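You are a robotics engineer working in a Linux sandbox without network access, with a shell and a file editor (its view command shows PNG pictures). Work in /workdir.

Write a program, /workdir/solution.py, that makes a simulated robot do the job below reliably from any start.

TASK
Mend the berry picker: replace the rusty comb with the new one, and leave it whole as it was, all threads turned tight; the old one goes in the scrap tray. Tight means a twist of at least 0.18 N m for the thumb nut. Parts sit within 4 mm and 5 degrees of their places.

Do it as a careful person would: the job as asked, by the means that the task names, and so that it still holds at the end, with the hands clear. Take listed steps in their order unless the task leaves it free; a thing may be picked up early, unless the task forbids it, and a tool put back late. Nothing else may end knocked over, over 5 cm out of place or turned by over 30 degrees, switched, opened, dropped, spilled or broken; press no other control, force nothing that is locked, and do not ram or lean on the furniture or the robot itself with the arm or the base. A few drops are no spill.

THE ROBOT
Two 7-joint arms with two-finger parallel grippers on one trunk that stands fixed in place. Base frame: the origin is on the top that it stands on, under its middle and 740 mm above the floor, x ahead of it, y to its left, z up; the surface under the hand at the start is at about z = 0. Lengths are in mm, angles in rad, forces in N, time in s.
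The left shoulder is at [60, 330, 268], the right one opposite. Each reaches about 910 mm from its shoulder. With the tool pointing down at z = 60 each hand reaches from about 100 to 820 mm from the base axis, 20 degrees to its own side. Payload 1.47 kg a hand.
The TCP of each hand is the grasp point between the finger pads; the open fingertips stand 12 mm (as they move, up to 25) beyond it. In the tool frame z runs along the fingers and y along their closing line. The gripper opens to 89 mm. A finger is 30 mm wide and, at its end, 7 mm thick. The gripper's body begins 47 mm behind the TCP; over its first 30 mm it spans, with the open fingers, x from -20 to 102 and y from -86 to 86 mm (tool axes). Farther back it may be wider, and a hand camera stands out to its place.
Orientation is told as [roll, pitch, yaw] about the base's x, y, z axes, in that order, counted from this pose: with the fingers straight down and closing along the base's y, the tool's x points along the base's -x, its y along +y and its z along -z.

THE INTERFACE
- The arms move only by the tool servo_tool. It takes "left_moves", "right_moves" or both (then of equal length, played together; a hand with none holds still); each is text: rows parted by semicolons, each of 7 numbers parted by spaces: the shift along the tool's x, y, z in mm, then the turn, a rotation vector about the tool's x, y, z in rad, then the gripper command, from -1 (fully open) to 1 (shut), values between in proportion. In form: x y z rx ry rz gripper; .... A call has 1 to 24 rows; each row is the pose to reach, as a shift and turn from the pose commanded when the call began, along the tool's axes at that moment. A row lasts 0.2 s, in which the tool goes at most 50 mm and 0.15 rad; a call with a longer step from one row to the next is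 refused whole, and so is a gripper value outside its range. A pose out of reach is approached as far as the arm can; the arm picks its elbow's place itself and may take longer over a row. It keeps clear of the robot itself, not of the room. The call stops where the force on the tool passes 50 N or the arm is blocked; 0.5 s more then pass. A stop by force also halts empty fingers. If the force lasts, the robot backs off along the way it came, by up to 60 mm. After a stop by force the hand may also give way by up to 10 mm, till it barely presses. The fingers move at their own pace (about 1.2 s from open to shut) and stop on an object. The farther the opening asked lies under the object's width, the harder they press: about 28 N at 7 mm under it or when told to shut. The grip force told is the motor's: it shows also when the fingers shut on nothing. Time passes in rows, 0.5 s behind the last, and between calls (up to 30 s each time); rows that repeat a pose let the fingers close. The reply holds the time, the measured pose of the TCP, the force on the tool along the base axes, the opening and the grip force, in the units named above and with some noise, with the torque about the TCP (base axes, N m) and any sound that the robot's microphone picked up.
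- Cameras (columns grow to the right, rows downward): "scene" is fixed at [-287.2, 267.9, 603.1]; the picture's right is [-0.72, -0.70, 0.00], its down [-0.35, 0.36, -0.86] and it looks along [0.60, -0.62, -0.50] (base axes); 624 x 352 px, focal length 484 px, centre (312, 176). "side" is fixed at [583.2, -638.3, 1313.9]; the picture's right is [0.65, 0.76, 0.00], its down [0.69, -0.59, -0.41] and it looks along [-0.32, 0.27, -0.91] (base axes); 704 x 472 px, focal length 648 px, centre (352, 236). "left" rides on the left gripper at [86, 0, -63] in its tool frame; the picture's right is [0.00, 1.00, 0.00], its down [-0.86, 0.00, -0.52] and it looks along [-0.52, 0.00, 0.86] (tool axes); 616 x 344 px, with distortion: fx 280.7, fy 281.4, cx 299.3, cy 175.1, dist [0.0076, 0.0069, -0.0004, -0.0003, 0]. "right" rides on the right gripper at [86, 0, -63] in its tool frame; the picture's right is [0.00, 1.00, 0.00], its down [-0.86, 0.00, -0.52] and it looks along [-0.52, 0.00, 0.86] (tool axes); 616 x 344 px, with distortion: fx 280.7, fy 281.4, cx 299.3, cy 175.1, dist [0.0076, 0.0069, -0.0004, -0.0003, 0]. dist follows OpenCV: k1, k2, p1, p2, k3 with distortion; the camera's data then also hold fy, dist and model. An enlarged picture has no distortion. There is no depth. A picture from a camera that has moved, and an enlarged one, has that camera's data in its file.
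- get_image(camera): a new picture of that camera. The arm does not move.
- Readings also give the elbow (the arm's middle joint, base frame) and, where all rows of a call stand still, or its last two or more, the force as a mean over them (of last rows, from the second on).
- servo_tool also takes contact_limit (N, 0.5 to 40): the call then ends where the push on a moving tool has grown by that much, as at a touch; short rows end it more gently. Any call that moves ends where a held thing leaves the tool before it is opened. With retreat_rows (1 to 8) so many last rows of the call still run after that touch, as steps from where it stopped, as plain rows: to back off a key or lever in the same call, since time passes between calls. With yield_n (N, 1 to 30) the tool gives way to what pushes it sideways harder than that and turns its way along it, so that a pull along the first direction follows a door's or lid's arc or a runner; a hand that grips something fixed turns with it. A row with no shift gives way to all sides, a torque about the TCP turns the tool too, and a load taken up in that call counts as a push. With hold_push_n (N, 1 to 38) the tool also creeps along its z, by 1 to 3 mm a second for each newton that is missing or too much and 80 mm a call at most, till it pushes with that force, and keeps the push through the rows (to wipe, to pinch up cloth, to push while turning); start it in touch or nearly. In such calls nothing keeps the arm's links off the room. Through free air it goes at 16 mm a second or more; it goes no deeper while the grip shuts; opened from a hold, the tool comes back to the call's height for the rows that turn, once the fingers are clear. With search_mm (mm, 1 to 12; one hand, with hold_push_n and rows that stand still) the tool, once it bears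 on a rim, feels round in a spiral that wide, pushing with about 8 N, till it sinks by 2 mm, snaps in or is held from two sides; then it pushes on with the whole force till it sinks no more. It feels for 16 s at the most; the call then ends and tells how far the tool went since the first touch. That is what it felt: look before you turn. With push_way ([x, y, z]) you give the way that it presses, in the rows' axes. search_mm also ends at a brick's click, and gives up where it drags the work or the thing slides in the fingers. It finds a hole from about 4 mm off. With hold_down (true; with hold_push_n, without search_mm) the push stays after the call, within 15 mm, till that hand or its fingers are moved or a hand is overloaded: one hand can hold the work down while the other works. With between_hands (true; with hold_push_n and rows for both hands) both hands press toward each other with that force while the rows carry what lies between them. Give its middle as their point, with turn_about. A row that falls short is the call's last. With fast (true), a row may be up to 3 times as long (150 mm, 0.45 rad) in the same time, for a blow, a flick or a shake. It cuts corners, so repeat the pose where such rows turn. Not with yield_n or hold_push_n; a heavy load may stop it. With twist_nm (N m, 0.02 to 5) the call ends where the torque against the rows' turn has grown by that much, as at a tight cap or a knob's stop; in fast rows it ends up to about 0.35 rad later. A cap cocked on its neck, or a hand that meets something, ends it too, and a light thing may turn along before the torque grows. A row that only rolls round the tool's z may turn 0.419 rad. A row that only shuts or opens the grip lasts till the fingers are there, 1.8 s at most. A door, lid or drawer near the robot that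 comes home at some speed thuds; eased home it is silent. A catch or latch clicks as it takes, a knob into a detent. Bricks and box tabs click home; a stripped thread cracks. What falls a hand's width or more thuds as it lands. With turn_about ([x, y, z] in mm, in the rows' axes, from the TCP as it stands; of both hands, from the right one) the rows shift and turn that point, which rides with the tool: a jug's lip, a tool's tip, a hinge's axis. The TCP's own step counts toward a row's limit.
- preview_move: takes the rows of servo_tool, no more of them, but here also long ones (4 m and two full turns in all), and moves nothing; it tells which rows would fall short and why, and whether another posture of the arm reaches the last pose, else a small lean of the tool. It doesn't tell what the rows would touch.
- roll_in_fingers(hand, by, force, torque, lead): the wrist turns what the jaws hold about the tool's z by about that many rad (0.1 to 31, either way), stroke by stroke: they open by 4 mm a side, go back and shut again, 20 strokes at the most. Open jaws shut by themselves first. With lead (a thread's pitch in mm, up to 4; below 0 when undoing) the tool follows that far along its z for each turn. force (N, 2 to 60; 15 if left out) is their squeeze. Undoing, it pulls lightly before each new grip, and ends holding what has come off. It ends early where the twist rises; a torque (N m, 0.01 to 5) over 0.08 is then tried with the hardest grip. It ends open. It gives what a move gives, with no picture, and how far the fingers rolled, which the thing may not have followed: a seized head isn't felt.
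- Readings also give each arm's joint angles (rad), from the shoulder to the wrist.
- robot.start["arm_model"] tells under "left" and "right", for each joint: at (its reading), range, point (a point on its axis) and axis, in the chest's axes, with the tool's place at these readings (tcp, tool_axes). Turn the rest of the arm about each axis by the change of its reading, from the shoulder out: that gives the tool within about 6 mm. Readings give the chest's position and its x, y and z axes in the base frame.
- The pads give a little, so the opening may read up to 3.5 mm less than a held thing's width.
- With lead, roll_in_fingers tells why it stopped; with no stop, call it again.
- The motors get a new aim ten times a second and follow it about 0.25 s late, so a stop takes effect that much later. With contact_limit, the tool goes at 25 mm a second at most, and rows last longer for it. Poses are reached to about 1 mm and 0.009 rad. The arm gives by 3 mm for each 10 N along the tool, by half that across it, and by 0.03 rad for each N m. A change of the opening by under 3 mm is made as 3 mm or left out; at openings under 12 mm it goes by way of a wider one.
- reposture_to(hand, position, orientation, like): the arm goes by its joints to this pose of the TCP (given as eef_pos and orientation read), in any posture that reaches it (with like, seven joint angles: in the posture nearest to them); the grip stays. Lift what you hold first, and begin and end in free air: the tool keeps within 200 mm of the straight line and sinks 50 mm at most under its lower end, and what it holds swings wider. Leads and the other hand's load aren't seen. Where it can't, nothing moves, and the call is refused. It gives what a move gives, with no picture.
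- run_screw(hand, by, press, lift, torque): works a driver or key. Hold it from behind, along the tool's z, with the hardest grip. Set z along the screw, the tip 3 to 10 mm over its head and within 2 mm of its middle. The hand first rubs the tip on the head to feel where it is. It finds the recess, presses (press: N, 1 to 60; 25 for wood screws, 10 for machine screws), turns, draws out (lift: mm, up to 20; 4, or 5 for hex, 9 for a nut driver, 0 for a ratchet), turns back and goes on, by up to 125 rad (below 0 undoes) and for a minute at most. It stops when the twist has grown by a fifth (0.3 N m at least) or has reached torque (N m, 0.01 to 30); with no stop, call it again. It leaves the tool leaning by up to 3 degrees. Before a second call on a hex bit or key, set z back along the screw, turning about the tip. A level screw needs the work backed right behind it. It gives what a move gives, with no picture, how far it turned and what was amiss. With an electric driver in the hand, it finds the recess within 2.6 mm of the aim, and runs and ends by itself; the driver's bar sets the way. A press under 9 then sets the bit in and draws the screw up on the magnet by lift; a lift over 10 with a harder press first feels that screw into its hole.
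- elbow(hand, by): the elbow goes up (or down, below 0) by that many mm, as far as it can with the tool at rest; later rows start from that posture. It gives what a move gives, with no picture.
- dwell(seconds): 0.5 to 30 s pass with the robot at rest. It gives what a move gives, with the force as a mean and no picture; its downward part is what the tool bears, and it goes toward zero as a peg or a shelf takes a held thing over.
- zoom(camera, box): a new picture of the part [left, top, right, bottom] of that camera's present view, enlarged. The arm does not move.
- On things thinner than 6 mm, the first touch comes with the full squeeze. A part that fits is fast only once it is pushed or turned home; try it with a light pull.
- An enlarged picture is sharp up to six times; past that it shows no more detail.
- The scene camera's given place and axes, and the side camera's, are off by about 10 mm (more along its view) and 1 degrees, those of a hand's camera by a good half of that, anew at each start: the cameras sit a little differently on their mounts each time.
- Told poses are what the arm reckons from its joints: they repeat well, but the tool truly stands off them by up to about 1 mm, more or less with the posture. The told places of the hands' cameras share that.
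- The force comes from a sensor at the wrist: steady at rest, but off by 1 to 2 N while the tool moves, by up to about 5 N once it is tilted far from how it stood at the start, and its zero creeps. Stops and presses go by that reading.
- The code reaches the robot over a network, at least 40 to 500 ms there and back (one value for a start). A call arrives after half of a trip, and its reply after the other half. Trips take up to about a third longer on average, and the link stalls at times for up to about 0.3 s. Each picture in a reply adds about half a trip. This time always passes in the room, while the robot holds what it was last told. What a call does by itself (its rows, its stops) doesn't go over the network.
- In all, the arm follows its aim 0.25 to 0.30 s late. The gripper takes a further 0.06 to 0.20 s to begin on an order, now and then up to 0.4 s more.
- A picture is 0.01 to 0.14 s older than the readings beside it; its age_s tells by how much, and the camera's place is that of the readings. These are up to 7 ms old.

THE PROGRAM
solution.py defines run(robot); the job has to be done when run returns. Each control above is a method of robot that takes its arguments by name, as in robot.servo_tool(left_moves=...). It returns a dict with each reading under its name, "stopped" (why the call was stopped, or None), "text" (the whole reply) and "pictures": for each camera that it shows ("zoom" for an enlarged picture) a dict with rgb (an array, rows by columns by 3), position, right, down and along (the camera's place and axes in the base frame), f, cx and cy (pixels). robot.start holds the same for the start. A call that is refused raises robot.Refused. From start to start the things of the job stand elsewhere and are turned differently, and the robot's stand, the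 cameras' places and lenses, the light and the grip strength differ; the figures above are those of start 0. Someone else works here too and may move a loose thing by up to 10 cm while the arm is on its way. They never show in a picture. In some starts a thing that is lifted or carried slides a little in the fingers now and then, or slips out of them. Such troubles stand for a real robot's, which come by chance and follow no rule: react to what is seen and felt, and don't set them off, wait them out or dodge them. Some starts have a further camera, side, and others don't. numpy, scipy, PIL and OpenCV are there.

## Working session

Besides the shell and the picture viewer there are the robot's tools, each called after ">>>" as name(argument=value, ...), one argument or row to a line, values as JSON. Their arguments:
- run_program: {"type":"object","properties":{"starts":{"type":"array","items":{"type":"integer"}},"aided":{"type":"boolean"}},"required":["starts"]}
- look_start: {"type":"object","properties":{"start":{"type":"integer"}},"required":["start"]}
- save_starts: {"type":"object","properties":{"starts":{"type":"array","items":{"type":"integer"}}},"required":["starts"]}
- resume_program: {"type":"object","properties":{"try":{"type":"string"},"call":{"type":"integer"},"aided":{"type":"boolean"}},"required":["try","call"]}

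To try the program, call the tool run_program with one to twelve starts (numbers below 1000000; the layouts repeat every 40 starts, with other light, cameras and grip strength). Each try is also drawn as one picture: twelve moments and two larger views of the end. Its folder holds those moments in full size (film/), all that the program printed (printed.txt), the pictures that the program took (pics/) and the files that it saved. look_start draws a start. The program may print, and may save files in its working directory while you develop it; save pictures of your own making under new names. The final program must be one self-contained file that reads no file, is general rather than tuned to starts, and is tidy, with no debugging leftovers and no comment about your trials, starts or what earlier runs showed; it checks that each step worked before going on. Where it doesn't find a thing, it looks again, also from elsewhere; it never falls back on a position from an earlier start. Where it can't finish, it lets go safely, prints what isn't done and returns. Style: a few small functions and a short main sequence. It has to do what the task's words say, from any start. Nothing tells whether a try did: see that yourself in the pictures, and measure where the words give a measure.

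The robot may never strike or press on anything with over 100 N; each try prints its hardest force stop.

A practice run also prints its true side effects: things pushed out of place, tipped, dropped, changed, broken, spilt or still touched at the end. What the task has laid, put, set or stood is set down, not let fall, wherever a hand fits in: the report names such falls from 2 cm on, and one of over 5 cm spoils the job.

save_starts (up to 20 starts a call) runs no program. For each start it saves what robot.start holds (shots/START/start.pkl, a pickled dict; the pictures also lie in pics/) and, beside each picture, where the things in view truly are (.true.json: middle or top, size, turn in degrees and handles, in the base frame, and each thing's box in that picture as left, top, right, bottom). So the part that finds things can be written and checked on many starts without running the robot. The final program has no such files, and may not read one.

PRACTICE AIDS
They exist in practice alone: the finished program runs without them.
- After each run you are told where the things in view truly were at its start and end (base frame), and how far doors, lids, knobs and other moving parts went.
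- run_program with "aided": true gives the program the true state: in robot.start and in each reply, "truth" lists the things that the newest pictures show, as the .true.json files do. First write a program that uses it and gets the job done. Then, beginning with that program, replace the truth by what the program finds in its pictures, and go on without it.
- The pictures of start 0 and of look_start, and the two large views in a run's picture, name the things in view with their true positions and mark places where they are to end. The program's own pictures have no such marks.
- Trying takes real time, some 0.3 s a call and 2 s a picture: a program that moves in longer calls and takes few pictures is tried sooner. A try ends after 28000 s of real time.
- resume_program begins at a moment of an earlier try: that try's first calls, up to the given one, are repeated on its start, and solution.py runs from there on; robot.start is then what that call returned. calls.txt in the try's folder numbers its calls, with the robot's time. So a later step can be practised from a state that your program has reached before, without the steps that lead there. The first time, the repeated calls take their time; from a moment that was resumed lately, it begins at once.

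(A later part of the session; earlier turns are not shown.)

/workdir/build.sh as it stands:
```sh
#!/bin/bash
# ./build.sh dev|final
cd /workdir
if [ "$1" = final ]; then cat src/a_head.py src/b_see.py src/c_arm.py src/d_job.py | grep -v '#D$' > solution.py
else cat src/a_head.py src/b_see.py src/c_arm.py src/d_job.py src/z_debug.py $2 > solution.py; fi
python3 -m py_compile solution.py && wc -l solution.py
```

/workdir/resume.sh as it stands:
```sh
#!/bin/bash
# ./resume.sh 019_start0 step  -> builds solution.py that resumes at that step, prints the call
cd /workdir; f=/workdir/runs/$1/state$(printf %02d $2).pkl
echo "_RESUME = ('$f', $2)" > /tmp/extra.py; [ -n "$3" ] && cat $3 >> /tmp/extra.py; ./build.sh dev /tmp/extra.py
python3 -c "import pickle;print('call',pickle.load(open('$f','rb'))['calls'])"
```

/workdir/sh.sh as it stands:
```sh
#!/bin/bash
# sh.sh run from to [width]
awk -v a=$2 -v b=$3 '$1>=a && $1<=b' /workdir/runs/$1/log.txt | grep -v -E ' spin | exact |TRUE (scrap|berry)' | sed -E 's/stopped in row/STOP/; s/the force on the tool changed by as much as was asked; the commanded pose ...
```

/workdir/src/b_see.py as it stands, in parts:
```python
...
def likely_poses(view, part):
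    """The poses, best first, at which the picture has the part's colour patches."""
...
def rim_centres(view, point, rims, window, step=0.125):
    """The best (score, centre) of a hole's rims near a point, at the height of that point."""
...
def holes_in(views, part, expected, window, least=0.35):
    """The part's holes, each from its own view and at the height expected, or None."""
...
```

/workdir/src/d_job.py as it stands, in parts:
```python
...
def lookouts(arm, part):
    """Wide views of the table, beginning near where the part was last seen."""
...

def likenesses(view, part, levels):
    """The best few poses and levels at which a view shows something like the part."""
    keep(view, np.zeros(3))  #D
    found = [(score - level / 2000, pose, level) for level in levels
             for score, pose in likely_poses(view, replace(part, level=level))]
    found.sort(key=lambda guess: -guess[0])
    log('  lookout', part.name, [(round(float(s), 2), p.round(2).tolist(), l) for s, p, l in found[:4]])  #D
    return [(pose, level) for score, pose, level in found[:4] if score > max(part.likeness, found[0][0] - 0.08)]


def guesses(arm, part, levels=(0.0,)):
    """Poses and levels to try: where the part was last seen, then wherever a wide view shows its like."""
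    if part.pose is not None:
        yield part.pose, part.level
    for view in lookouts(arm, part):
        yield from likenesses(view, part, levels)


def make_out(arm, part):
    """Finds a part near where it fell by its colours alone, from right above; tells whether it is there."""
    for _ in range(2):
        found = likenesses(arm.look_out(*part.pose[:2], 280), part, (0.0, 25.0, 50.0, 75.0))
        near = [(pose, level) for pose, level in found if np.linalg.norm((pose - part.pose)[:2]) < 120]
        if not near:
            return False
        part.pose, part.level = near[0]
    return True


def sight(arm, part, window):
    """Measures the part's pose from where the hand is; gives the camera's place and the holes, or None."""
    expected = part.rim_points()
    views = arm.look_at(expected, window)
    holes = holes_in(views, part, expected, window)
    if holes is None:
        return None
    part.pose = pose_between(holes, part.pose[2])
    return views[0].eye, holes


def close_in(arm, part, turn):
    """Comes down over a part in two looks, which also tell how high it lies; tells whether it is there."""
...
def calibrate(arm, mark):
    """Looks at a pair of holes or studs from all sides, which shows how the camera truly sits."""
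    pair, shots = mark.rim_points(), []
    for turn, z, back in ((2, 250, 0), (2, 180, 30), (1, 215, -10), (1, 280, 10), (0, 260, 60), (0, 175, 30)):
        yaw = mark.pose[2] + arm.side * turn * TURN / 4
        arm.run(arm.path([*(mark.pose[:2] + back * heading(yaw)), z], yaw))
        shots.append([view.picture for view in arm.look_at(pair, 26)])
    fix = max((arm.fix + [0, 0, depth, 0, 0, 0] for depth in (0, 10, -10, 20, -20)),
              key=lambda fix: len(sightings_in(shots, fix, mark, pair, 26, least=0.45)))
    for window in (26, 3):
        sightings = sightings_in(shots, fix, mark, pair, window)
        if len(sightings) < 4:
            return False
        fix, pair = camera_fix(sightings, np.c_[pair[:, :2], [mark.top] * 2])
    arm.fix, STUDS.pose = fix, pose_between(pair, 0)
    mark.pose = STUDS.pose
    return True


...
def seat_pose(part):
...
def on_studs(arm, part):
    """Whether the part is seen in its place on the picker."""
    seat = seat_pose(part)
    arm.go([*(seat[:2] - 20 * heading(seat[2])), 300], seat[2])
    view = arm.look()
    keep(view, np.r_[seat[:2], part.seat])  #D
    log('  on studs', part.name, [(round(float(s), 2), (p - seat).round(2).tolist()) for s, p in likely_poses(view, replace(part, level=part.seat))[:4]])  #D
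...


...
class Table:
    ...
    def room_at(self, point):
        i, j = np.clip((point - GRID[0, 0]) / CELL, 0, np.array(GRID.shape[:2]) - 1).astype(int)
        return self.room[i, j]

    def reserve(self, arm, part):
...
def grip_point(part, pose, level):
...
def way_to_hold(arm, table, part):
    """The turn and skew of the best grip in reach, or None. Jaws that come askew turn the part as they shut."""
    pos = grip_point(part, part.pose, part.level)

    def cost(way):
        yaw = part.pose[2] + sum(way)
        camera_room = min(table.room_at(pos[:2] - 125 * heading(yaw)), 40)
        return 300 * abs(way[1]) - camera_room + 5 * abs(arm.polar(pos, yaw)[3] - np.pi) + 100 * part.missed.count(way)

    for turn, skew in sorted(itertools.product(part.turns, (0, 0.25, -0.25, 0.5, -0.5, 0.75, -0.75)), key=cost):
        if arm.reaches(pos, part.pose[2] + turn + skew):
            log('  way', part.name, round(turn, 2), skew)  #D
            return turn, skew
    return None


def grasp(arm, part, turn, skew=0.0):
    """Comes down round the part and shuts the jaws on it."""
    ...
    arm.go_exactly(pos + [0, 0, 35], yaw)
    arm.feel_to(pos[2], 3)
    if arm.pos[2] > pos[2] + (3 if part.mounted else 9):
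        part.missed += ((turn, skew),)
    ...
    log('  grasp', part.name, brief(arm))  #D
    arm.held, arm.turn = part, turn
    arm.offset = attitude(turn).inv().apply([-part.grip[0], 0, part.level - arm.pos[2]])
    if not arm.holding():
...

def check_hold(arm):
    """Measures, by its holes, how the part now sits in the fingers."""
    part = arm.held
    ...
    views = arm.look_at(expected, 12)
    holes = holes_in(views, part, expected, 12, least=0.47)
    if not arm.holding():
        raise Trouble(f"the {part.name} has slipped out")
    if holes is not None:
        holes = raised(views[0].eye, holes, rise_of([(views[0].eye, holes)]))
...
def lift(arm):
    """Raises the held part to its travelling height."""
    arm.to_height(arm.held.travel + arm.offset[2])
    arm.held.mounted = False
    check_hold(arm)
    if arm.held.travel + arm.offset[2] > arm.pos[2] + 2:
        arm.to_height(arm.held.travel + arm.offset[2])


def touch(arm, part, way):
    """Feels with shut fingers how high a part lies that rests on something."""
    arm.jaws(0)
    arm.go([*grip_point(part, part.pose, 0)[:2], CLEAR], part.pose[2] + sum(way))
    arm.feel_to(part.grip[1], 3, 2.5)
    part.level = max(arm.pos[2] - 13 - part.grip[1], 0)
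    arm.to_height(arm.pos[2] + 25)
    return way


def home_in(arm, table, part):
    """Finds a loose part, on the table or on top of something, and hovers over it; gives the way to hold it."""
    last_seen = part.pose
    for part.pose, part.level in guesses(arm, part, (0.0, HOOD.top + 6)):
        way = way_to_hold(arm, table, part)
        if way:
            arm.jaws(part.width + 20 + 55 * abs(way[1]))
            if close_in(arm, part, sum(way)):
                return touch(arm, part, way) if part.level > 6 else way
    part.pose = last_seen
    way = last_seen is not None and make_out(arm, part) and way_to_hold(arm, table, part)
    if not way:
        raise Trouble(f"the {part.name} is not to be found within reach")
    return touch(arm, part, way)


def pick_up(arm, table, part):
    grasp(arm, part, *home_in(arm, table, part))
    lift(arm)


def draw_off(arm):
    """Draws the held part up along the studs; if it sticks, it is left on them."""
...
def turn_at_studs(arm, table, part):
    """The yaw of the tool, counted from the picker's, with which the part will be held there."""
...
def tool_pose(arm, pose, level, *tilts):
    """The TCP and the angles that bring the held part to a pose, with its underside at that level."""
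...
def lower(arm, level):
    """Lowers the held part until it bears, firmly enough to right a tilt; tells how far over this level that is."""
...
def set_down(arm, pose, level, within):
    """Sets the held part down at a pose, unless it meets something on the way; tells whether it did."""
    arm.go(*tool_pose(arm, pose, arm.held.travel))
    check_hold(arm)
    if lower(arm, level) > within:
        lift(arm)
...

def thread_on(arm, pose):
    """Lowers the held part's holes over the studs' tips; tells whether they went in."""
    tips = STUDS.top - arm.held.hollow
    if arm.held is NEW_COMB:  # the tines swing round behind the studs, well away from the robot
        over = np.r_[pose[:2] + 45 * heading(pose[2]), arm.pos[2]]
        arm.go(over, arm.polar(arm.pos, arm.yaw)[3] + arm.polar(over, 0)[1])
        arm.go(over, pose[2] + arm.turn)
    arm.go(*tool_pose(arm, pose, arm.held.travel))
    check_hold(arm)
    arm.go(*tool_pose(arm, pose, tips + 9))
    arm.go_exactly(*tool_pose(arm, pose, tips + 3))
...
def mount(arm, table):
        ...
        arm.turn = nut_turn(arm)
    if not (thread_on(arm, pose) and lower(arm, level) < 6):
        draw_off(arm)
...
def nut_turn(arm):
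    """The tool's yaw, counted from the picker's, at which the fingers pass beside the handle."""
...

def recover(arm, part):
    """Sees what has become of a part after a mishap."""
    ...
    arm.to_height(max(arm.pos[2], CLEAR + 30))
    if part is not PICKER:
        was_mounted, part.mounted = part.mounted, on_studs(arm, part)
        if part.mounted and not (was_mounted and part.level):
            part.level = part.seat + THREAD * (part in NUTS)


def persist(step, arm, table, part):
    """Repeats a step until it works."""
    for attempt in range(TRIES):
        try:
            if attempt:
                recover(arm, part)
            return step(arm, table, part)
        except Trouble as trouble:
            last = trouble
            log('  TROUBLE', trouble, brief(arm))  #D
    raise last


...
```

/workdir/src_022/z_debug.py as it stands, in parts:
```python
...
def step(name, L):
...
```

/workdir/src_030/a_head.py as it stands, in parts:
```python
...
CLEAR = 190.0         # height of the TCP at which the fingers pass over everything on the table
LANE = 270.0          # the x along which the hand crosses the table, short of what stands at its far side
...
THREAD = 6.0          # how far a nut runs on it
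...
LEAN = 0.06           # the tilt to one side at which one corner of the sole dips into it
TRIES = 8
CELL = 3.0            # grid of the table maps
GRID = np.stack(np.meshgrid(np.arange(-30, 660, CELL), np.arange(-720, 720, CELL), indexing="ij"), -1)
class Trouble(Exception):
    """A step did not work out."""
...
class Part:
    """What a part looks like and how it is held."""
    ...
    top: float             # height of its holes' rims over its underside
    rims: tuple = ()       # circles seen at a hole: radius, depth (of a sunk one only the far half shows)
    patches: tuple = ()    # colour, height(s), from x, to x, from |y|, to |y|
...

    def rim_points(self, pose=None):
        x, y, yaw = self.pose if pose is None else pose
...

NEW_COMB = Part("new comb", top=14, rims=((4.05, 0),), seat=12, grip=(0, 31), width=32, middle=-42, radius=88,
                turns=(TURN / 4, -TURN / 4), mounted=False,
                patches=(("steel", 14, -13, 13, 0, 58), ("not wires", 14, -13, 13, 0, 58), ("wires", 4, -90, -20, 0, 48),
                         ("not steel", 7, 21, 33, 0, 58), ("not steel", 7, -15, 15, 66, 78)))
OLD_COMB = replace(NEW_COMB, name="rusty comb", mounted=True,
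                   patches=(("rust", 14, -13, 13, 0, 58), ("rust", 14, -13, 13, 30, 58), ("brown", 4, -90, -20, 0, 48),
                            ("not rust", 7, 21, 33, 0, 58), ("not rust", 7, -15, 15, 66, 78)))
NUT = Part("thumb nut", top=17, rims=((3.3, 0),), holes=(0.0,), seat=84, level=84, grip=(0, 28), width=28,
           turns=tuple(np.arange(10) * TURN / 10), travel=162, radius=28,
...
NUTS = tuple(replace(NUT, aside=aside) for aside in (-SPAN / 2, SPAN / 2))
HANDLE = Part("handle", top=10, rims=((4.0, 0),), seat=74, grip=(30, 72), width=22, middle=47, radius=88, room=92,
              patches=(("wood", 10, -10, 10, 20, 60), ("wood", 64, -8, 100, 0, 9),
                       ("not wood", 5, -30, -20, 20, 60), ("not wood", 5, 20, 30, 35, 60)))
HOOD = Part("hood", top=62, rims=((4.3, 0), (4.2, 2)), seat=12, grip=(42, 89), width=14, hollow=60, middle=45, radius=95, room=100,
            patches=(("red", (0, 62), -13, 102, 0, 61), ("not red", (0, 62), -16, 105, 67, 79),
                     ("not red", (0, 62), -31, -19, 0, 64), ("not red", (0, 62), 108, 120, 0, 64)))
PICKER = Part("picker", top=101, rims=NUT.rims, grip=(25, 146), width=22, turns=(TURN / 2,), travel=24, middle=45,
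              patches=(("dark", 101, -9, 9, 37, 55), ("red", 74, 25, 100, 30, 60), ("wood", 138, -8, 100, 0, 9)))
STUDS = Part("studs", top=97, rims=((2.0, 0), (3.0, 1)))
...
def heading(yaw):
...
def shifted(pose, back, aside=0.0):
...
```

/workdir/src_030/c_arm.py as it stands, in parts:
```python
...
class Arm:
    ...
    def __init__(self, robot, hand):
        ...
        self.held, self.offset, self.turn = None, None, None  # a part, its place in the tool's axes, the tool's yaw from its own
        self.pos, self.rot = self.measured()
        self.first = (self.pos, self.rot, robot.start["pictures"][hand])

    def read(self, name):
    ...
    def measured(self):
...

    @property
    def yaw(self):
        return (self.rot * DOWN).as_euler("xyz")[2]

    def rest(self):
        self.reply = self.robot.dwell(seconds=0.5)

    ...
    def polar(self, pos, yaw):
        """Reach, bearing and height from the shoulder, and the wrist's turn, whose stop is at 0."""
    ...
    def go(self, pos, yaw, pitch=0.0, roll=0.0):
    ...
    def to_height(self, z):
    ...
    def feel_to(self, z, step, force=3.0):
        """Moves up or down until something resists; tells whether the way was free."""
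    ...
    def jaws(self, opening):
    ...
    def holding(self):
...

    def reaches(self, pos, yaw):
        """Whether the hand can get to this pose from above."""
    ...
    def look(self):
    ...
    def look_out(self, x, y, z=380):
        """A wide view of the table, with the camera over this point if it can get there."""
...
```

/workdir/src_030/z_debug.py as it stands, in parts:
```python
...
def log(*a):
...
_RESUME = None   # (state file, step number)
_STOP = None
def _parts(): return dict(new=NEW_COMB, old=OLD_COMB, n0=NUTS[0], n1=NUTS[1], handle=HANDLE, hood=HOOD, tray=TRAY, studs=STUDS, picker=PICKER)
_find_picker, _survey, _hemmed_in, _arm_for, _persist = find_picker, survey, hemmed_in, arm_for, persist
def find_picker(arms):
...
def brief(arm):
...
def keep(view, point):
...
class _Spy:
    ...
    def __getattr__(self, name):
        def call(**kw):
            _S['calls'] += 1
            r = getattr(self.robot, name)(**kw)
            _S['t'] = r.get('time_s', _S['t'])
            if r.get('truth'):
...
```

```bash
cd /workdir && python3 - <<'E'
def sub(f,a,b):
    s=open(f).read(); assert s.count(a)==1,(f,a,s.count(a)); open(f,'w').write(s.replace(a,b))
A,B,C,D=('src/a_head.py','src/b_see.py','src/c_arm.py','src/d_job.py')
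sub(D,'for depth in (0, 10, -10, 20, -20)),','for depth in (0, 10, -10, 20, -20, 30, -30)),')
# --- constants
sub(A,'''TRIES = 8
''','''SAG = 45.0            # how much lower a part may hang that sits askew in the fingers
TRIES = 8
''')
sub(A,'''    rims: tuple = () ''','''    crown: float = 0.0     # its height where it is held
    rims: tuple = () ''')
sub(A,'Part("new comb", top=14, rims','Part("new comb", top=14, crown=14, rims')
sub(A,'Part("thumb nut", top=17, rims','Part("thumb nut", top=17, crown=17, rims')
sub(A,'''Part("handle", top=10, rims=((4.0, 0),), seat=74, grip=(30, 72), width=22, middle=47, radius=88, room=92,
''','''Part("handle", top=10, crown=64, rims=((4.0, 0),), seat=74, grip=(30, 72), width=22, middle=47, radius=88, room=92,
''')
sub(A,'''Part("hood", top=62, rims=((4.3, 0), (4.2, 2)), seat=12, grip=(42, 89), width=14, hollow=60, middle=45, radius=95, room=100,
''','''Part("hood", top=62, crown=78, rims=((4.3, 0), (4.2, 2)), seat=12, grip=(42, 89), width=14, hollow=60,
            middle=45, radius=95, room=100,
''')
sub(A,'Part("picker", top=101, rims','Part("picker", top=101, crown=138, rims')
sub(C,'''        self.pos, self.rot = self.measured()
        self.first''','''        self.askew = False
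        self.pos, self.rot = self.measured()
        self.first''')
sub(C,'''    def reaches(self, pos, yaw):''','''    @property
    def travel(self):
        """The level at which the held part is carried."""
        return self.held.travel + SAG * self.askew

    def reaches(self, pos, yaw):''')
# --- finding
sub(D,'''def likenesses(view, part, levels):
    """The best few poses and levels at which a view shows something like the part."""
    keep(view, np.zeros(3))  #D
    found = [(score - level / 2000, pose, level) for level in levels
             for score, pose in likely_poses(view, replace(part, level=level))]
''','''def is_twin(part, pose):
    """Whether what was taken for one nut is the other."""
    others = [seat_pose(nut) if nut.mounted else nut.pose for nut in NUTS if part in NUTS and nut is not part]
    return any(np.linalg.norm((pose - other)[:2]) < 22 for other in others)


def likenesses(view, part, levels):
    """The best few poses and levels at which a view shows something like the part."""
    keep(view, np.zeros(3))  #D
    found = [(score - level / 2000, pose, level) for level in levels
             for score, pose in likely_poses(view, replace(part, level=level)) if not is_twin(part, pose)]
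''')
sub(D,'''def guesses(arm, part, levels=(0.0,)):
    """Poses and levels to try: where the part was last seen, then wherever a wide view shows its like."""
    if part.pose is not None:
        yield part.pose, part.level
    for view in lookouts(arm, part):
        yield from likenesses(view, part, levels)


def make_out(arm, part):
    """Finds a part near where it fell by its colours alone, from right above; tells whether it is there."""
    for _ in range(2):
        found = likenesses(arm.look_out(*part.pose[:2], 280), part, (0.0, 25.0, 50.0, 75.0))
        near = [(pose, level) for pose, level in found if np.linalg.norm((pose - part.pose)[:2]) < 120]
        if not near:
            return False
        part.pose, part.level = near[0]
    return True
''','''def likenesses_near(arm, part, pose):
    """Poses and levels of what looks like the part near a pose, on the table or on top of something."""
    found = likenesses(arm.look_out(*pose[:2], 280), part, (0.0, 25.0, 50.0, 75.0, 100.0))
    return [(guess, level) for guess, level in found if np.linalg.norm((guess - pose)[:2]) < 130]


def guesses(arm, part):
    """Poses and levels to try: where the part was last seen, then round about, then all over the table."""
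    last_seen, tried = part.pose, []
    if last_seen is not None:
        yield last_seen, part.level
        yield from likenesses_near(arm, part, last_seen)
    for view in lookouts(arm, part):
        for pose, level in likenesses(view, part, (0.0,)):
            if sum(np.linalg.norm(pose - earlier) < 20 for earlier in tried) < 2:
                tried.append(pose)
                yield pose, level


def make_out(arm, part):
    """Finds a part near where it fell by its colours alone, from right above; tells whether it is there."""
    for _ in range(2):
        found = likenesses_near(arm, part, part.pose)
        if not found:
            return False
        part.pose, part.level = found[0]
    return True
''')
sub(D,'''    holes = holes_in(views, part, expected, window)
    if holes is None:
        return None''','''    holes = holes_in(views, part, expected, window, least=0.35 if part.mounted else 0.45)
    if holes is None:
        return None''')
sub(D,'''    """Whether the part is seen in its place on the picker."""
    seat = seat_pose(part)
    arm.go([*(seat[:2] - 20 * heading(seat[2])), 300], seat[2])
    view = arm.look()
''','''    """Whether the part is seen in line with its place on the picker."""
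    seat = seat_pose(part)
    view = arm.look_out(*seat[:2], 280)
''')
sub(D,'''        return self.room[i, j]
''','''        return min([self.room[i, j]] + [max(np.linalg.norm(point - spot) - radius, 0) for spot, radius in self.taken])
''')
# --- taking
sub(D,'''    pos = grip_point(part, part.pose, part.level)

    def cost(way):
        yaw = part.pose[2] + sum(way)
        camera_room = min(table.room_at(pos[:2] - 125 * heading(yaw)), 40)
        return 300 * abs(way[1]) - camera_room + 5 * abs(arm.polar(pos, yaw)[3] - np.pi) + 100 * part.missed.count(way)

    for turn, skew in sorted(itertools.product(part.turns, (0, 0.25, -0.25, 0.5, -0.5, 0.75, -0.75)), key=cost):''','''    pos = grip_point(part, part.pose, part.level)
    turns = [STUDS.pose[2] + nut_turn(arm) - part.pose[2]] if part in NUTS and part.level > 40 else part.turns

    def cost(way):
        yaw = part.pose[2] + sum(way)
        camera, *sides = (table.room_at(shifted(np.r_[pos[:2], yaw], *to)[:2]) for to in ((-125, 0), (0, 65), (0, -65)))
        room = min(camera, 40) + 2 * min(*sides, 15)
        return 300 * abs(way[1]) - room + 5 * abs(arm.polar(pos, yaw)[3] - np.pi) + 100 * part.missed.count(way)

    for turn, skew in sorted(itertools.product(turns, (0, 0.25, -0.25, 0.5, -0.5, 0.75, -0.75)), key=cost):''')
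sub(D,'''    arm.held, arm.turn = part, turn
''','''    arm.held, arm.turn, arm.askew = part, turn, False
''')
sub(D,'''    """Measures, by its holes, how the part now sits in the fingers."""''','''    """Measures, by its holes, how the part now sits in the fingers; if they are not found, it hangs askew."""''')
sub(D,'''    holes = holes_in(views, part, expected, 12, least=0.47)
    if not arm.holding():
        raise Trouble(f"the {part.name} has slipped out")
''','''    holes = holes_in(views, part, expected, 12, least=0.42)
    if not arm.holding():
        raise Trouble(f"the {part.name} has slipped out")
    arm.askew = holes is None and not any(score > 0.35 and np.linalg.norm(centre - point) < 2.5
                                          for view, point in zip(views, expected)
                                          for score, centre in rim_centres(view, point, part.rims, 3))
    if arm.askew: log('  ASKEW', part.name)  #D
''')
sub(D,'''    arm.to_height(arm.held.travel + arm.offset[2])
    arm.held.mounted = False
    check_hold(arm)
    if arm.held.travel + arm.offset[2] > arm.pos[2] + 2:
        arm.to_height(arm.held.travel + arm.offset[2])


def touch(arm, part, way):
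    """Feels with shut fingers how high a part lies that rests on something."""
    arm.jaws(0)
    arm.go([*grip_point(part, part.pose, 0)[:2], CLEAR], part.pose[2] + sum(way))
    arm.feel_to(part.grip[1], 3, 2.5)
    part.level = max(arm.pos[2] - 13 - part.grip[1], 0)
    arm.to_height(arm.pos[2] + 25)
    return way


def home_in(arm, table, part):
    """Finds a loose part, on the table or on top of something, and hovers over it; gives the way to hold it."""
    last_seen = part.pose
    for part.pose, part.level in guesses(arm, part, (0.0, HOOD.top + 6)):
        way = way_to_hold(arm, table, part)
        if way:
            arm.jaws(part.width + 20 + 55 * abs(way[1]))
            if close_in(arm, part, sum(way)):
                return touch(arm, part, way) if part.level > 6 else way
    part.pose = last_seen
    way = last_seen is not None and make_out(arm, part) and way_to_hold(arm, table, part)
    if not way:
        raise Trouble(f"the {part.name} is not to be found within reach")
    return touch(arm, part, way)


def pick_up(arm, table, part):
    grasp(arm, part, *home_in(arm, table, part))
    lift(arm)
''','''    arm.to_height(max(arm.travel + arm.offset[2], arm.pos[2]))
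    arm.held.mounted = False
    check_hold(arm)
    if arm.travel + arm.offset[2] > arm.pos[2] + 2:
        arm.to_height(arm.travel + arm.offset[2])


def touch(arm, part, way):
    """Feels with shut fingers how high a part lies that rests on something."""
    arm.jaws(0)
    arm.go([*grip_point(part, part.pose, 0)[:2], CLEAR + 25], part.pose[2] + sum(way))
    arm.feel_to(part.crown + 20, 3, 2.5)
    part.level = max(arm.pos[2] - 25 - part.crown, 0)
    log('  touch', part.name, round(part.level, 1))  #D
    arm.to_height(arm.pos[2] + 25)
    return way


def home_in(arm, table, part):
    """Finds a loose part, on the table or on top of something, and hovers over it; gives the way to hold it."""
    last_seen = part.pose
    for part.pose, part.level in guesses(arm, part):
        way = way_to_hold(arm, table, part)
        if way:
            arm.jaws(part.width + 20 + 55 * abs(way[1]))
            if close_in(arm, part, sum(way)) and not is_twin(part, part.pose):
                return touch(arm, part, way) if part.level > 6 else way
    part.pose = last_seen
    way = last_seen is not None and make_out(arm, part) and way_to_hold(arm, table, part)
    if not way:
        raise Trouble(f"the {part.name} is not to be found within reach")
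    return touch(arm, part, way)


def pick_up(arm, table, part):
    grasp(arm, part, *home_in(arm, table, part))
    if part.level > 6:
        draw_off(arm)
    else:
        lift(arm)
''')
sub(D,'''    arm.go(*tool_pose(arm, pose, arm.held.travel))
    check_hold(arm)
    if lower(arm, level) > within:''','''    arm.go(*tool_pose(arm, pose, arm.travel))
    check_hold(arm)
    if lower(arm, level) > within + SAG * arm.askew:''')
sub(D,'''def thread_on(arm, pose):
    """Lowers the held part's holes over the studs' tips; tells whether they went in."""
    tips = STUDS.top - arm.held.hollow
    if arm.held is NEW_COMB:  # the tines swing round behind the studs, well away from the robot
        over = np.r_[pose[:2] + 45 * heading(pose[2]), arm.pos[2]]
        arm.go(over, arm.polar(arm.pos, arm.yaw)[3] + arm.polar(over, 0)[1])
        arm.go(over, pose[2] + arm.turn)
    arm.go(*tool_pose(arm, pose, arm.held.travel))
    check_hold(arm)
    arm.go(''','''def carry_over(arm, pose):
    """Brings the held part over the studs; tells whether it still sits true in the fingers."""
    goal, yaw = tool_pose(arm, pose, arm.travel)
    if arm.held is NEW_COMB:  # its tines swing round in the lane, clear of the robot and the studs
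        over = np.array([LANE, np.clip(arm.pos[1], goal[1] - 220, goal[1] + 220), arm.pos[2]])
        for wrist in (arm.polar(arm.pos, arm.yaw)[3], arm.polar(goal, yaw)[3]):
            arm.go(over, wrist + arm.polar(over, 0)[1])
    arm.go(goal, yaw)
    check_hold(arm)
    return not arm.askew


def thread_on(arm, pose):
    """Lowers the held part's holes over the studs' tips; tells whether they went in."""
    tips = STUDS.top - arm.held.hollow
    arm.go(''')
sub(D,'''    if not (thread_on(arm, pose) and lower(arm, level) < 6):''','''    if arm.askew or not (carry_over(arm, pose) and thread_on(arm, pose) and lower(arm, level) < 6):''')
sub(D,'''    if part is not PICKER:
        was_mounted, part.mounted = part.mounted, on_studs(arm, part)
        if part.mounted and not (was_mounted and part.level):
            part.level = part.seat + THREAD * (part in NUTS)


def persist(step, arm, table, part):
    """Repeats a step until it works."""
    for attempt in range(TRIES):
        try:
            if attempt:
                recover(arm, part)
            return step(arm, table, part)
        except Trouble as trouble:
            last = trouble
            log('  TROUBLE', trouble, brief(arm))  #D
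    raise last
''','''    if part is PICKER:
        return
    was_mounted, part.mounted = part.mounted, on_studs(arm, part)
    if part.mounted and part not in NUTS:
        part.pose = seat_pose(part)
        touch(arm, part, [turn_at_studs(arm, table, part)])
        part.mounted = part.level < part.seat + 5
    elif part.mounted and not (was_mounted and part.level):
        part.level = part.seat + THREAD


def persist(step, arm, table, part):
    """Repeats a step until it works, or keeps failing in the same way."""
    troubles = []
    while True:
        try:
            if troubles:
                recover(arm, table, part)
            return step(arm, table, part)
        except Trouble as trouble:
            log('  TROUBLE', trouble, brief(arm))  #D
            troubles.append(str(trouble))
            if len(troubles) == TRIES or troubles.count(str(trouble)) == 4:
                raise
''')
sub(D,'def recover(arm, part):','def recover(arm, table, part):')
sub('src/z_debug.py',"            _S['calls'] += 1\n","            _S['calls'] += 1\n            if _S['calls'] > _CAP: raise SystemError('cap')\n")
sub('src/z_debug.py',"_STOP = None\n","_STOP = None\n_CAP = 1400\n")
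E
./build.sh dev; ./sh.sh 029_start61 262 300 220; grep -E 'TRUE (rusty|picker sole)' runs/029_start61/log.txt | sed -n 1,12p; grep -E 'TRUE new' runs/029_start50/log.txt | tail -4
```

```text
1167 solution.py
 262 638.3 way rusty comb -1.57 0
 266 651.3 holes studs 0.47 [[0.44 0.27] [0.51 0.23]] [[0.0 0.12] [0.0 -0.25]] 92.37
 275 669.1 feel 43.0 True [309.7 248.9 42.7] [-0.002 0.004 1.573] F[0.0 -0.4 0.0] w47.2 g0.2 
 276 671.1 TRUE rusty comb (351.0 249.0 19.0) 90.0 1
 276 671.1 grasp rusty comb [310.0 249.0 43.1] [-0.003 0.004 1.573] F[0.5 -0.5 0.6] w32.1 g27.9 
 277 676.5 TRUE rusty comb (352.0 249.0 105.0) 90.0 1
 277 676.5 feel 130.0 True [310.1 248.9 129.2] [-0.002 0.004 1.573] F[0.4 -0.2 -1.0] w32.1 g28.5 
 278 677.7 TRUE rusty comb (361.0 236.0 81.0) 75.0 18
 279 679.1 TRUE rusty comb (364.0 223.0 68.0) 65.0 26
 282 680.6 holes rusty comb 0.47 [[0.24 0.24] [0.26 0.22]] None None
 282 680.6 TROUBLE the rusty comb has slipped out [309.9 249.6 150.8] [-0.002 0.004 1.573] F[-0.1 -0.5 0.2] w0.0 g20.7 
 287 690.5 on studs rusty comb [(0.76 [-9.99 -18.62 5.89]) (0.76 [2.01 2.38 5.5]) (0.66 [5.01 -27.62 8.64]) (0.65 [17.01 -3.62 9.03])]
 291 701.4 lookout tray [(0.96 [360.0 -180.0 0.0])]
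 292 701.4 way rusty comb -1.57 0
 294 715.1 feel 190.0 True [310.3 249.2 190.3] [0.002 0.0 1.572] F[0.0 0.1 0.4] w52.4 g0.0 
 297 716.5 holes rusty comb 0.35 [[0.32 0.27] [0.3 0.25]] None None
   1    1.6      TRUE rusty comb (178.0, 250.0, 19.0) -90.0 0
   1    1.6      TRUE picker sole (265.0, 250.0, 49.0) -90.0 0
  65  116.6      TRUE rusty comb (179.0, 250.0, 19.0) -90.0 0
  66  117.8      TRUE rusty comb (179.0, 250.0, 21.0) -90.0 0
  66  117.8      TRUE picker sole (265.0, 249.0, 50.0) -90.0 0
  67  119.3      TRUE rusty comb (178.0, 250.0, 21.0) -90.0 0
  67  119.3      TRUE picker sole (265.0, 250.0, 51.0) -90.0 0
  71  123.3      TRUE rusty comb (178.0, 249.0, 24.0) -90.0 6
  71  123.3      TRUE picker sole (261.0, 249.0, 62.0) -90.0 5
  72  124.6      TRUE rusty comb (195.0, 250.0, 26.0) -90.0 6
  72  124.6      TRUE picker sole (278.0, 250.0, 64.0) -90.0 5
  73  125.9      TRUE rusty comb (195.0, 250.0, 41.0) -90.0 6
 331  642.8      TRUE new comb (178.0, 94.0, 127.0) -2.0 0
 332  643.9      TRUE new comb (178.0, 94.0, 126.0) -2.0 0
 336  646.9      TRUE new comb (260.0, 207.0, 126.0) -7.0 1
 337  650.0      TRUE new comb (282.0, 243.0, 70.0) 77.0 90
```

```bash
cd /workdir && ls runs/029_start61/z028*.pkl runs/029_start50/z03[3-5]*.pkl; python3 dev/zm.py /tmp/a.png 2 616 runs/029_start61/z0287.pkl runs/029_start61/z0296.pkl $(ls runs/029_start50/z034*.pkl | head -1) $(ls runs/030_start52/z02[12]*.pkl | tail -1); python3 -c "
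import cv2,numpy as np
a=cv2.imread('/tmp/a.png'); cv2.imwrite('/tmp/a.png',np.vstack([a[:400],a[616:1016]]))"; ./sh.sh 029_start50 330 345 200
```

```text
runs/029_start50/z0334.pkl
runs/029_start50/z0335.pkl
runs/029_start50/z0343.pkl
runs/029_start50/z0347.pkl
runs/029_start50/z0348.pkl
runs/029_start50/z0353.pkl
runs/029_start50/z0354.pkl
runs/029_start50/z0359.pkl
runs/029_start61/z0281.pkl
runs/029_start61/z0282.pkl
runs/029_start61/z0287.pkl
 330 641.1 grasp new comb [179.9 136.0 33.5] [0.0 0.003 3.103] F[-0.2 1.9 1.8] w32.1 g28.3 
 331 642.8 TRUE new comb (178.0 94.0 127.0) -2.0 0
 332 643.9 TRUE new comb (178.0 94.0 126.0) -2.0 0
 335 644.9 holes new comb 0.61 [[0.52 0.35] [0.72 0.34]] [[-0.25 -0.88] [0.25 -1.0]] 91.5
 335 644.9 in hand new comb [[-0.47 0.89 0.5] [-0.52 0.99 0.5]] [179.2 135.6 152.9] [-0.002 0.003 3.102] F[-0.6 1.2 -1.5] w32.1 g28.2 
 336 646.9 TRUE new comb (260.0 207.0 126.0) -7.0 1
 337 650.0 TRUE new comb (282.0 243.0 70.0) 77.0 90
 337 650.0 stop right [265.4 248.4 153.1] [-0.005 0.005 -1.592] F[-0.8 1.3 -0.1] w0.0 g17.2 STOP 13 (right hand): the held thing left the tool; the commanded pose is now the measured one
 338 651.1 TROUBLE the right hand did not get to [265. 248. 153.] [265.2 248.5 153.1] [-0.005 0.005 -1.596] F[-0.9 1.3 -0.1] w0.0 g17.7 
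 343 658.3 on studs new comb [(0.74 [-25.25 -14.1 9.16]) (0.64 [-73.25 -29.1 7.2]) (0.64 [-73.25 12.9 4.84]) (0.62 [-109.25 -32.1 6.41])]
 344 658.3 way new comb 1.57 0
```

View /tmp/a.png

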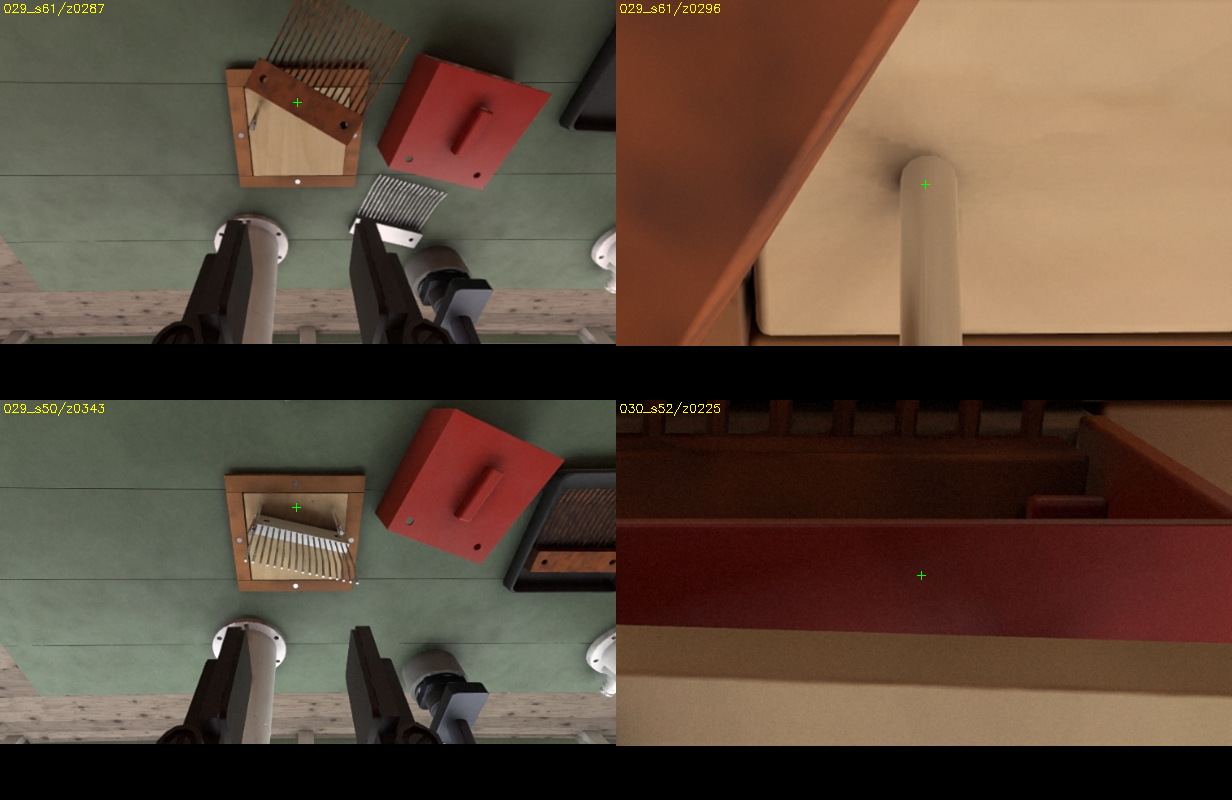

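```bash
cd /workdir && cat > /tmp/x4.py <<'E'
_fp = find_picker
def find_picker(arms):
    out = _fp(arms)
    OLD_COMB.mounted, OLD_COMB.pose, OLD_COMB.level = False, STUDS.pose, 0.0
    out[0].grip = -0.1
    return out
_STOP = 6
E
./resume.sh 029_start61 6 /tmp/x4.py; sed -n 284,292p runs/029_start61/calls.txt | cut -c1-120
```

```text
1175 solution.py
call 257
284 685.7 s servo_tool
285 689.0 s servo_tool
286 690.5 s dwell
287 691.0 s get_image
288 696.8 s servo_tool
289 699.9 s servo_tool
290 701.4 s dwell
291 701.9 s get_image
292 708.9 s preview_move
```

>>> resume_program(
  try="029_start61",
  call=287,
  aided=true,
)

```text
start 61: the program ran to its end; ended at 2114 s after 647 calls; force stops 0; side effects: none; picture: runs/031_start61/film.png
truly, at the start (base frame, mm): new comb middle [130.0, 91.0, 7.0], turned 73.0 degrees; picker hood middle [265.0, 250.0, 51.0], turned -90.0 degrees; picker handle middle [267.0, 250.0, 106.0], turned -90.0 degrees; thumb nut middle [220.0, 296.0, 92.0], turned -90.0 degrees; thumb nut middle [220.0, 204.0, 92.0], turned -90.0 degrees; rusty comb middle [178.0, 250.0, 19.0], turned -90.0 degrees; scrap tray top [354.0, -180.0, 4.0], turned -93.0 degrees; picker leaflet middle [553.0, 171.0, 133.0], turned -89.0 degrees; berry punnet middle [620.0, 550.0, 35.0], turned -90.0 degrees; scrap tray middle [354.0, -180.0, 11.0], turned -93.0 degrees; picker sole middle [265.0, 250.0, 49.0], turned -90.0 degrees
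truly, at the end (base frame, mm): new comb middle [130.0, 91.0, 7.0], turned 73.0 degrees; picker hood middle [288.0, 60.0, 39.0], turned -105.0 degrees; picker handle middle [327.0, -357.0, 32.0], turned -170.0 degrees; thumb nut middle [391.0, -454.0, 9.0], turned -111.0 degrees; thumb nut middle [434.0, -414.0, 9.0], turned -115.0 degrees; rusty comb middle [348.0, 171.0, 55.0], turned 20.0 degrees; scrap tray top [354.0, -180.0, 4.0], turned -93.0 degrees; picker sole middle [264.0, 249.0, 49.0], turned 90.0 degrees; picker leaflet middle [553.0, 171.0, 133.0], turned -89.0 degrees
Stopped: the rusty comb is not to be found within reach. Not done: scrap (rusty comb), fit (new comb), fit (hood), fit (handle), fit (thumb nut), fit (thumb nut), turn_round (picker)
```

```bash
cd /workdir && ./sh.sh 031_start61 0 400 200 | grep -v -E 'TRUE (picker h|picker l|thumb|new)' | head -70
```

```text
 258 692.6 TRUE rusty comb (364.0 223.0 68.0) 65.0 26
 258 692.6 TRUE picker sole (265.0 249.0 49.0) 90.0 0
 259 694.0 == 6 scrap
 263 700.2 lookout tray [(0.95 [360.0 -180.0 0.0])]
 264 700.2 way rusty comb 1.57 0
 266 712.8 feel 190.0 True [309.9 249.5 190.4] [-0.002 -0.002 -1.567] F[0.3 -0.2 0.3] w52.4 g0.1 
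 269 714.2 holes rusty comb 0.45 [[0.33 0.27] [0.27 0.27]] None None
 274 722.7 lookout rusty comb [(0.86 [330.0 240.0 2.75] 50.0) (0.83 [330.0 240.0 2.62] 25.0) (0.8 [327.0 240.0 2.75] 75.0) (0.77 [333.0 252.0 2.49] 0.0)]
 275 722.7 way rusty comb 1.57 0
 278 740.2 feel 191.0 True [330.4 239.8 190.4] [-0.002 -0.002 -1.965] F[0.1 -0.6 0.0] w52.1 g0.1 
 281 741.6 holes rusty comb 0.45 [[0.57 0.29] [0.32 0.27]] None None
 283 744.1 way rusty comb 1.57 0
 286 748.8 feel 190.0 True [329.3 240.0 190.1] [0.003 -0.003 -2.094] F[0.2 -0.3 0.3] w52.1 g0.1 
 289 750.2 holes rusty comb 0.45 [[0.48 0.47] [0.21 0.19]] None None
 291 752.7 way rusty comb 1.57 0
 294 757.3 feel 216.0 True [326.9 240.6 215.3] [-0.005 0.004 -1.962] F[0.1 -0.3 0.3] w52.1 g0.0 
 297 758.7 holes rusty comb 0.45 [[0.34 0.33] [0.48 0.45]] None None
 302 767.2 lookout rusty comb [(0.9 [318.0 261.0 2.62] 0.0) (0.77 [324.0 258.0 5.76] 0.0)]
 303 767.2 way rusty comb 1.57 0
 305 776.1 feel 190.0 True [319.4 261.2 189.9] [0.005 0.002 -2.1] F[0.0 -0.2 0.3] w52.1 g0.1 
 308 777.5 holes rusty comb 0.45 [[0.35 0.34] [0.18 0.17]] None None
 313 786.7 lookout rusty comb [(0.94 [315.0 291.0 2.49] 0.0) (0.85 [321.0 285.0 5.63] 0.0) (0.58 [318.0 234.0 3.93] 0.0)]
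 314 786.7 way rusty comb 1.57 0
 316 795.9 feel 190.0 True [314.1 290.8 189.9] [0.002 0.002 -2.222] F[0.0 0.0 -0.1] w52.1 g0.0 
 319 797.3 holes rusty comb 0.45 [[0.29 0.25] [0.29 0.29]] None None
 321 801.6 stop right [314.5 289.7 282.9] [-0.002 0.003 -2.223] F[-0.2 -0.6 0.2] w52.1 g0.1  row 4 (row 4: the arm is stretched; short by 16.0 mm and 0.0 rad)
 325 808.5 lookout rusty comb [(0.68 [318.0 270.0 3.8] 0.0)]
 329 816.4 lookout rusty comb []
 333 824.4 lookout rusty comb []
 337 832.4 lookout rusty comb []
 341 843.0 lookout rusty comb [(0.91 [330.0 261.0 2.62] 0.0) (0.78 [336.0 258.0 5.76] 0.0)]
 342 843.0 way rusty comb 1.57 0
 344 851.5 feel 190.0 True [330.0 261.6 191.3] [-0.001 0.0 -2.098] F[-0.1 -0.2 0.1] w52.1 g0.1 
 347 852.9 holes rusty comb 0.45 [[0.31 0.26] [0.2 0.2]] None None
 352 862.7 lookout rusty comb [(0.94 [330.0 288.0 2.62] 0.0) (0.84 [336.0 285.0 5.76] 0.0)]
 353 862.7 way rusty comb 1.57 0
 355 872.5 feel 190.0 True [330.7 287.1 189.2] [-0.002 -0.007 -2.098] F[-0.1 -0.2 0.9] w52.1 g0.1 
 358 873.9 holes rusty comb 0.45 [[0.25 0.23] [0.19 0.18]] None None
 360 878.6 stop right [329.7 285.7 274.0] [-0.002 -0.002 -2.1] F[-0.3 -1.0 1.2] w52.1 g0.0  row 4 (row 4: the arm is stretched; short by 27.0 mm and 0.0 rad)
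 364 885.5 lookout rusty comb [(0.56 [327.0 264.0 3.8] 0.0)]
 368 893.3 lookout rusty comb []
 372 900.9 lookout rusty comb []
 376 908.3 lookout rusty comb []
 380 919.8 lookout rusty comb [(0.85 [330.0 240.0 2.75] 50.0) (0.82 [330.0 240.0 2.62] 25.0) (0.79 [327.0 240.0 2.75] 75.0) (0.77 [333.0 252.0 2.49] 0.0)]
 384 937.0 lookout rusty comb [(0.87 [327.0 243.0 2.62] 50.0) (0.84 [327.0 243.0 2.62] 25.0) (0.82 [327.0 240.0 2.75] 75.0) (0.77 [327.0 255.0 2.49] 0.0)]
 385 937.0 way rusty comb 1.57 0
 389 965.1 TRUE rusty comb (363.0 225.0 67.0) 68.0 27
 389 965.1 stop right [328.0 243.1 120.0] [0.002 0.0 -2.096] F[0.5 -0.4 0.8] w0.0 g23.1 STOP 11 (right hand): 
 390 966.5 TRUE rusty comb (362.0 227.0 66.0) 70.0 29
 390 966.5 feel 34 False [327.5 243.6 120.1] [0.002 0.0 -2.096] F[0.3 -0.3 0.4] w0.0 g22.3 
 390 966.5 touch rusty comb 81.1
 391 967.9 TRUE rusty comb (361.0 228.0 66.0) 71.0 29
 398 979.8 feel 112.1 True [327.4 242.6 111.9] [0.002 0.0 -2.096] F[0.2 -0.5 0.5] w46.7 g0.1 
 399 982.5 TRUE rusty comb (365.0 205.0 66.0) 50.0 32
 399 982.5 TRUE picker sole (264.0 249.0 49.0) 90.0 0
 399 982.5 grasp rusty comb [327.2 246.9 117.3] [-0.003 0.011 -2.091] F[0.5 4.4 5.1] w0.0 g22.0 
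 399 982.5 TROUBLE the jaws did not shut squarely on the rusty comb [327.2 246.9 117.3] [-0.003 0.011 -2.091] F[0.5 4.4 5.1] w0.0 g22.0 
 400 984.9 TRUE rusty comb (366.0 205.0 66.0) 50.0 32
```

```bash
cd /workdir && python3 - <<'E'
def sub(f,a,b):
    s=open(f).read(); assert s.count(a)==1,(f,a,s.count(a)); open(f,'w').write(s.replace(a,b))
A,B,C,D=('src/a_head.py','src/b_see.py','src/c_arm.py','src/d_job.py')
sub(A,'''    def rim_points(self, pose=None):''','''    @property
    def perched(self):
        """Whether it has fallen on top of something, where it may lie aslant."""
        return not self.mounted and self.level > 6

    def rim_points(self, pose=None):''')
sub(D,'''    arm.feel_to(pos[2], 3)
''','''    arm.feel_to(pos[2] - 14 * part.perched, 3)
''')
sub(D,'''return touch(arm, part, way) if part.level > 6 else way''','''return touch(arm, part, way) if part.perched else way''')
sub(D,'''    if part.level > 6:
        draw_off(arm)''','''    if part.perched:
        draw_off(arm)''')
E
./resume.sh 029_start61 6 /tmp/x4.py
```

```text
1180 solution.py
call 257
```

>>> resume_program(
  try="029_start61",
  call=287,
  aided=true,
)

```text
start 61: the program ran to its end; ended at 1587 s after 419 calls; force stops 0; side effects: none; picture: runs/032_start61/film.png
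truly, at the start (base frame, mm): new comb middle [130.0, 91.0, 7.0], turned 73.0 degrees; picker hood middle [265.0, 250.0, 51.0], turned -90.0 degrees; picker handle middle [267.0, 250.0, 106.0], turned -90.0 degrees; thumb nut middle [220.0, 296.0, 92.0], turned -90.0 degrees; thumb nut middle [220.0, 204.0, 92.0], turned -90.0 degrees; rusty comb middle [178.0, 250.0, 19.0], turned -90.0 degrees; scrap tray top [354.0, -180.0, 4.0], turned -93.0 degrees; picker leaflet middle [553.0, 171.0, 133.0], turned -89.0 degrees; berry punnet middle [620.0, 550.0, 35.0], turned -90.0 degrees; scrap tray middle [354.0, -180.0, 11.0], turned -93.0 degrees; picker sole middle [265.0, 250.0, 49.0], turned -90.0 degrees
truly, at the end (base frame, mm): new comb middle [130.0, 91.0, 7.0], turned 73.0 degrees; picker hood middle [288.0, 60.0, 39.0], turned -105.0 degrees; picker handle middle [327.0, -357.0, 32.0], turned -170.0 degrees; thumb nut middle [391.0, -454.0, 9.0], turned -111.0 degrees; thumb nut middle [434.0, -414.0, 9.0], turned -115.0 degrees; rusty comb middle [366.0, -168.0, 11.0], turned 90.0 degrees; scrap tray top [354.0, -180.0, 4.0], turned -93.0 degrees; scrap tray middle [354.0, -180.0, 11.0], turned -93.0 degrees
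    ~~~~~~~^^^^^^^^^^^^^^^^^^
  File "solution.py", line 1123, in arm_for
    if _STOP and k > _STOP: raise SystemError('stop')
                            ^^^^^^^^^^^^^^^^^^^^^^^^^
SystemError: stop
```

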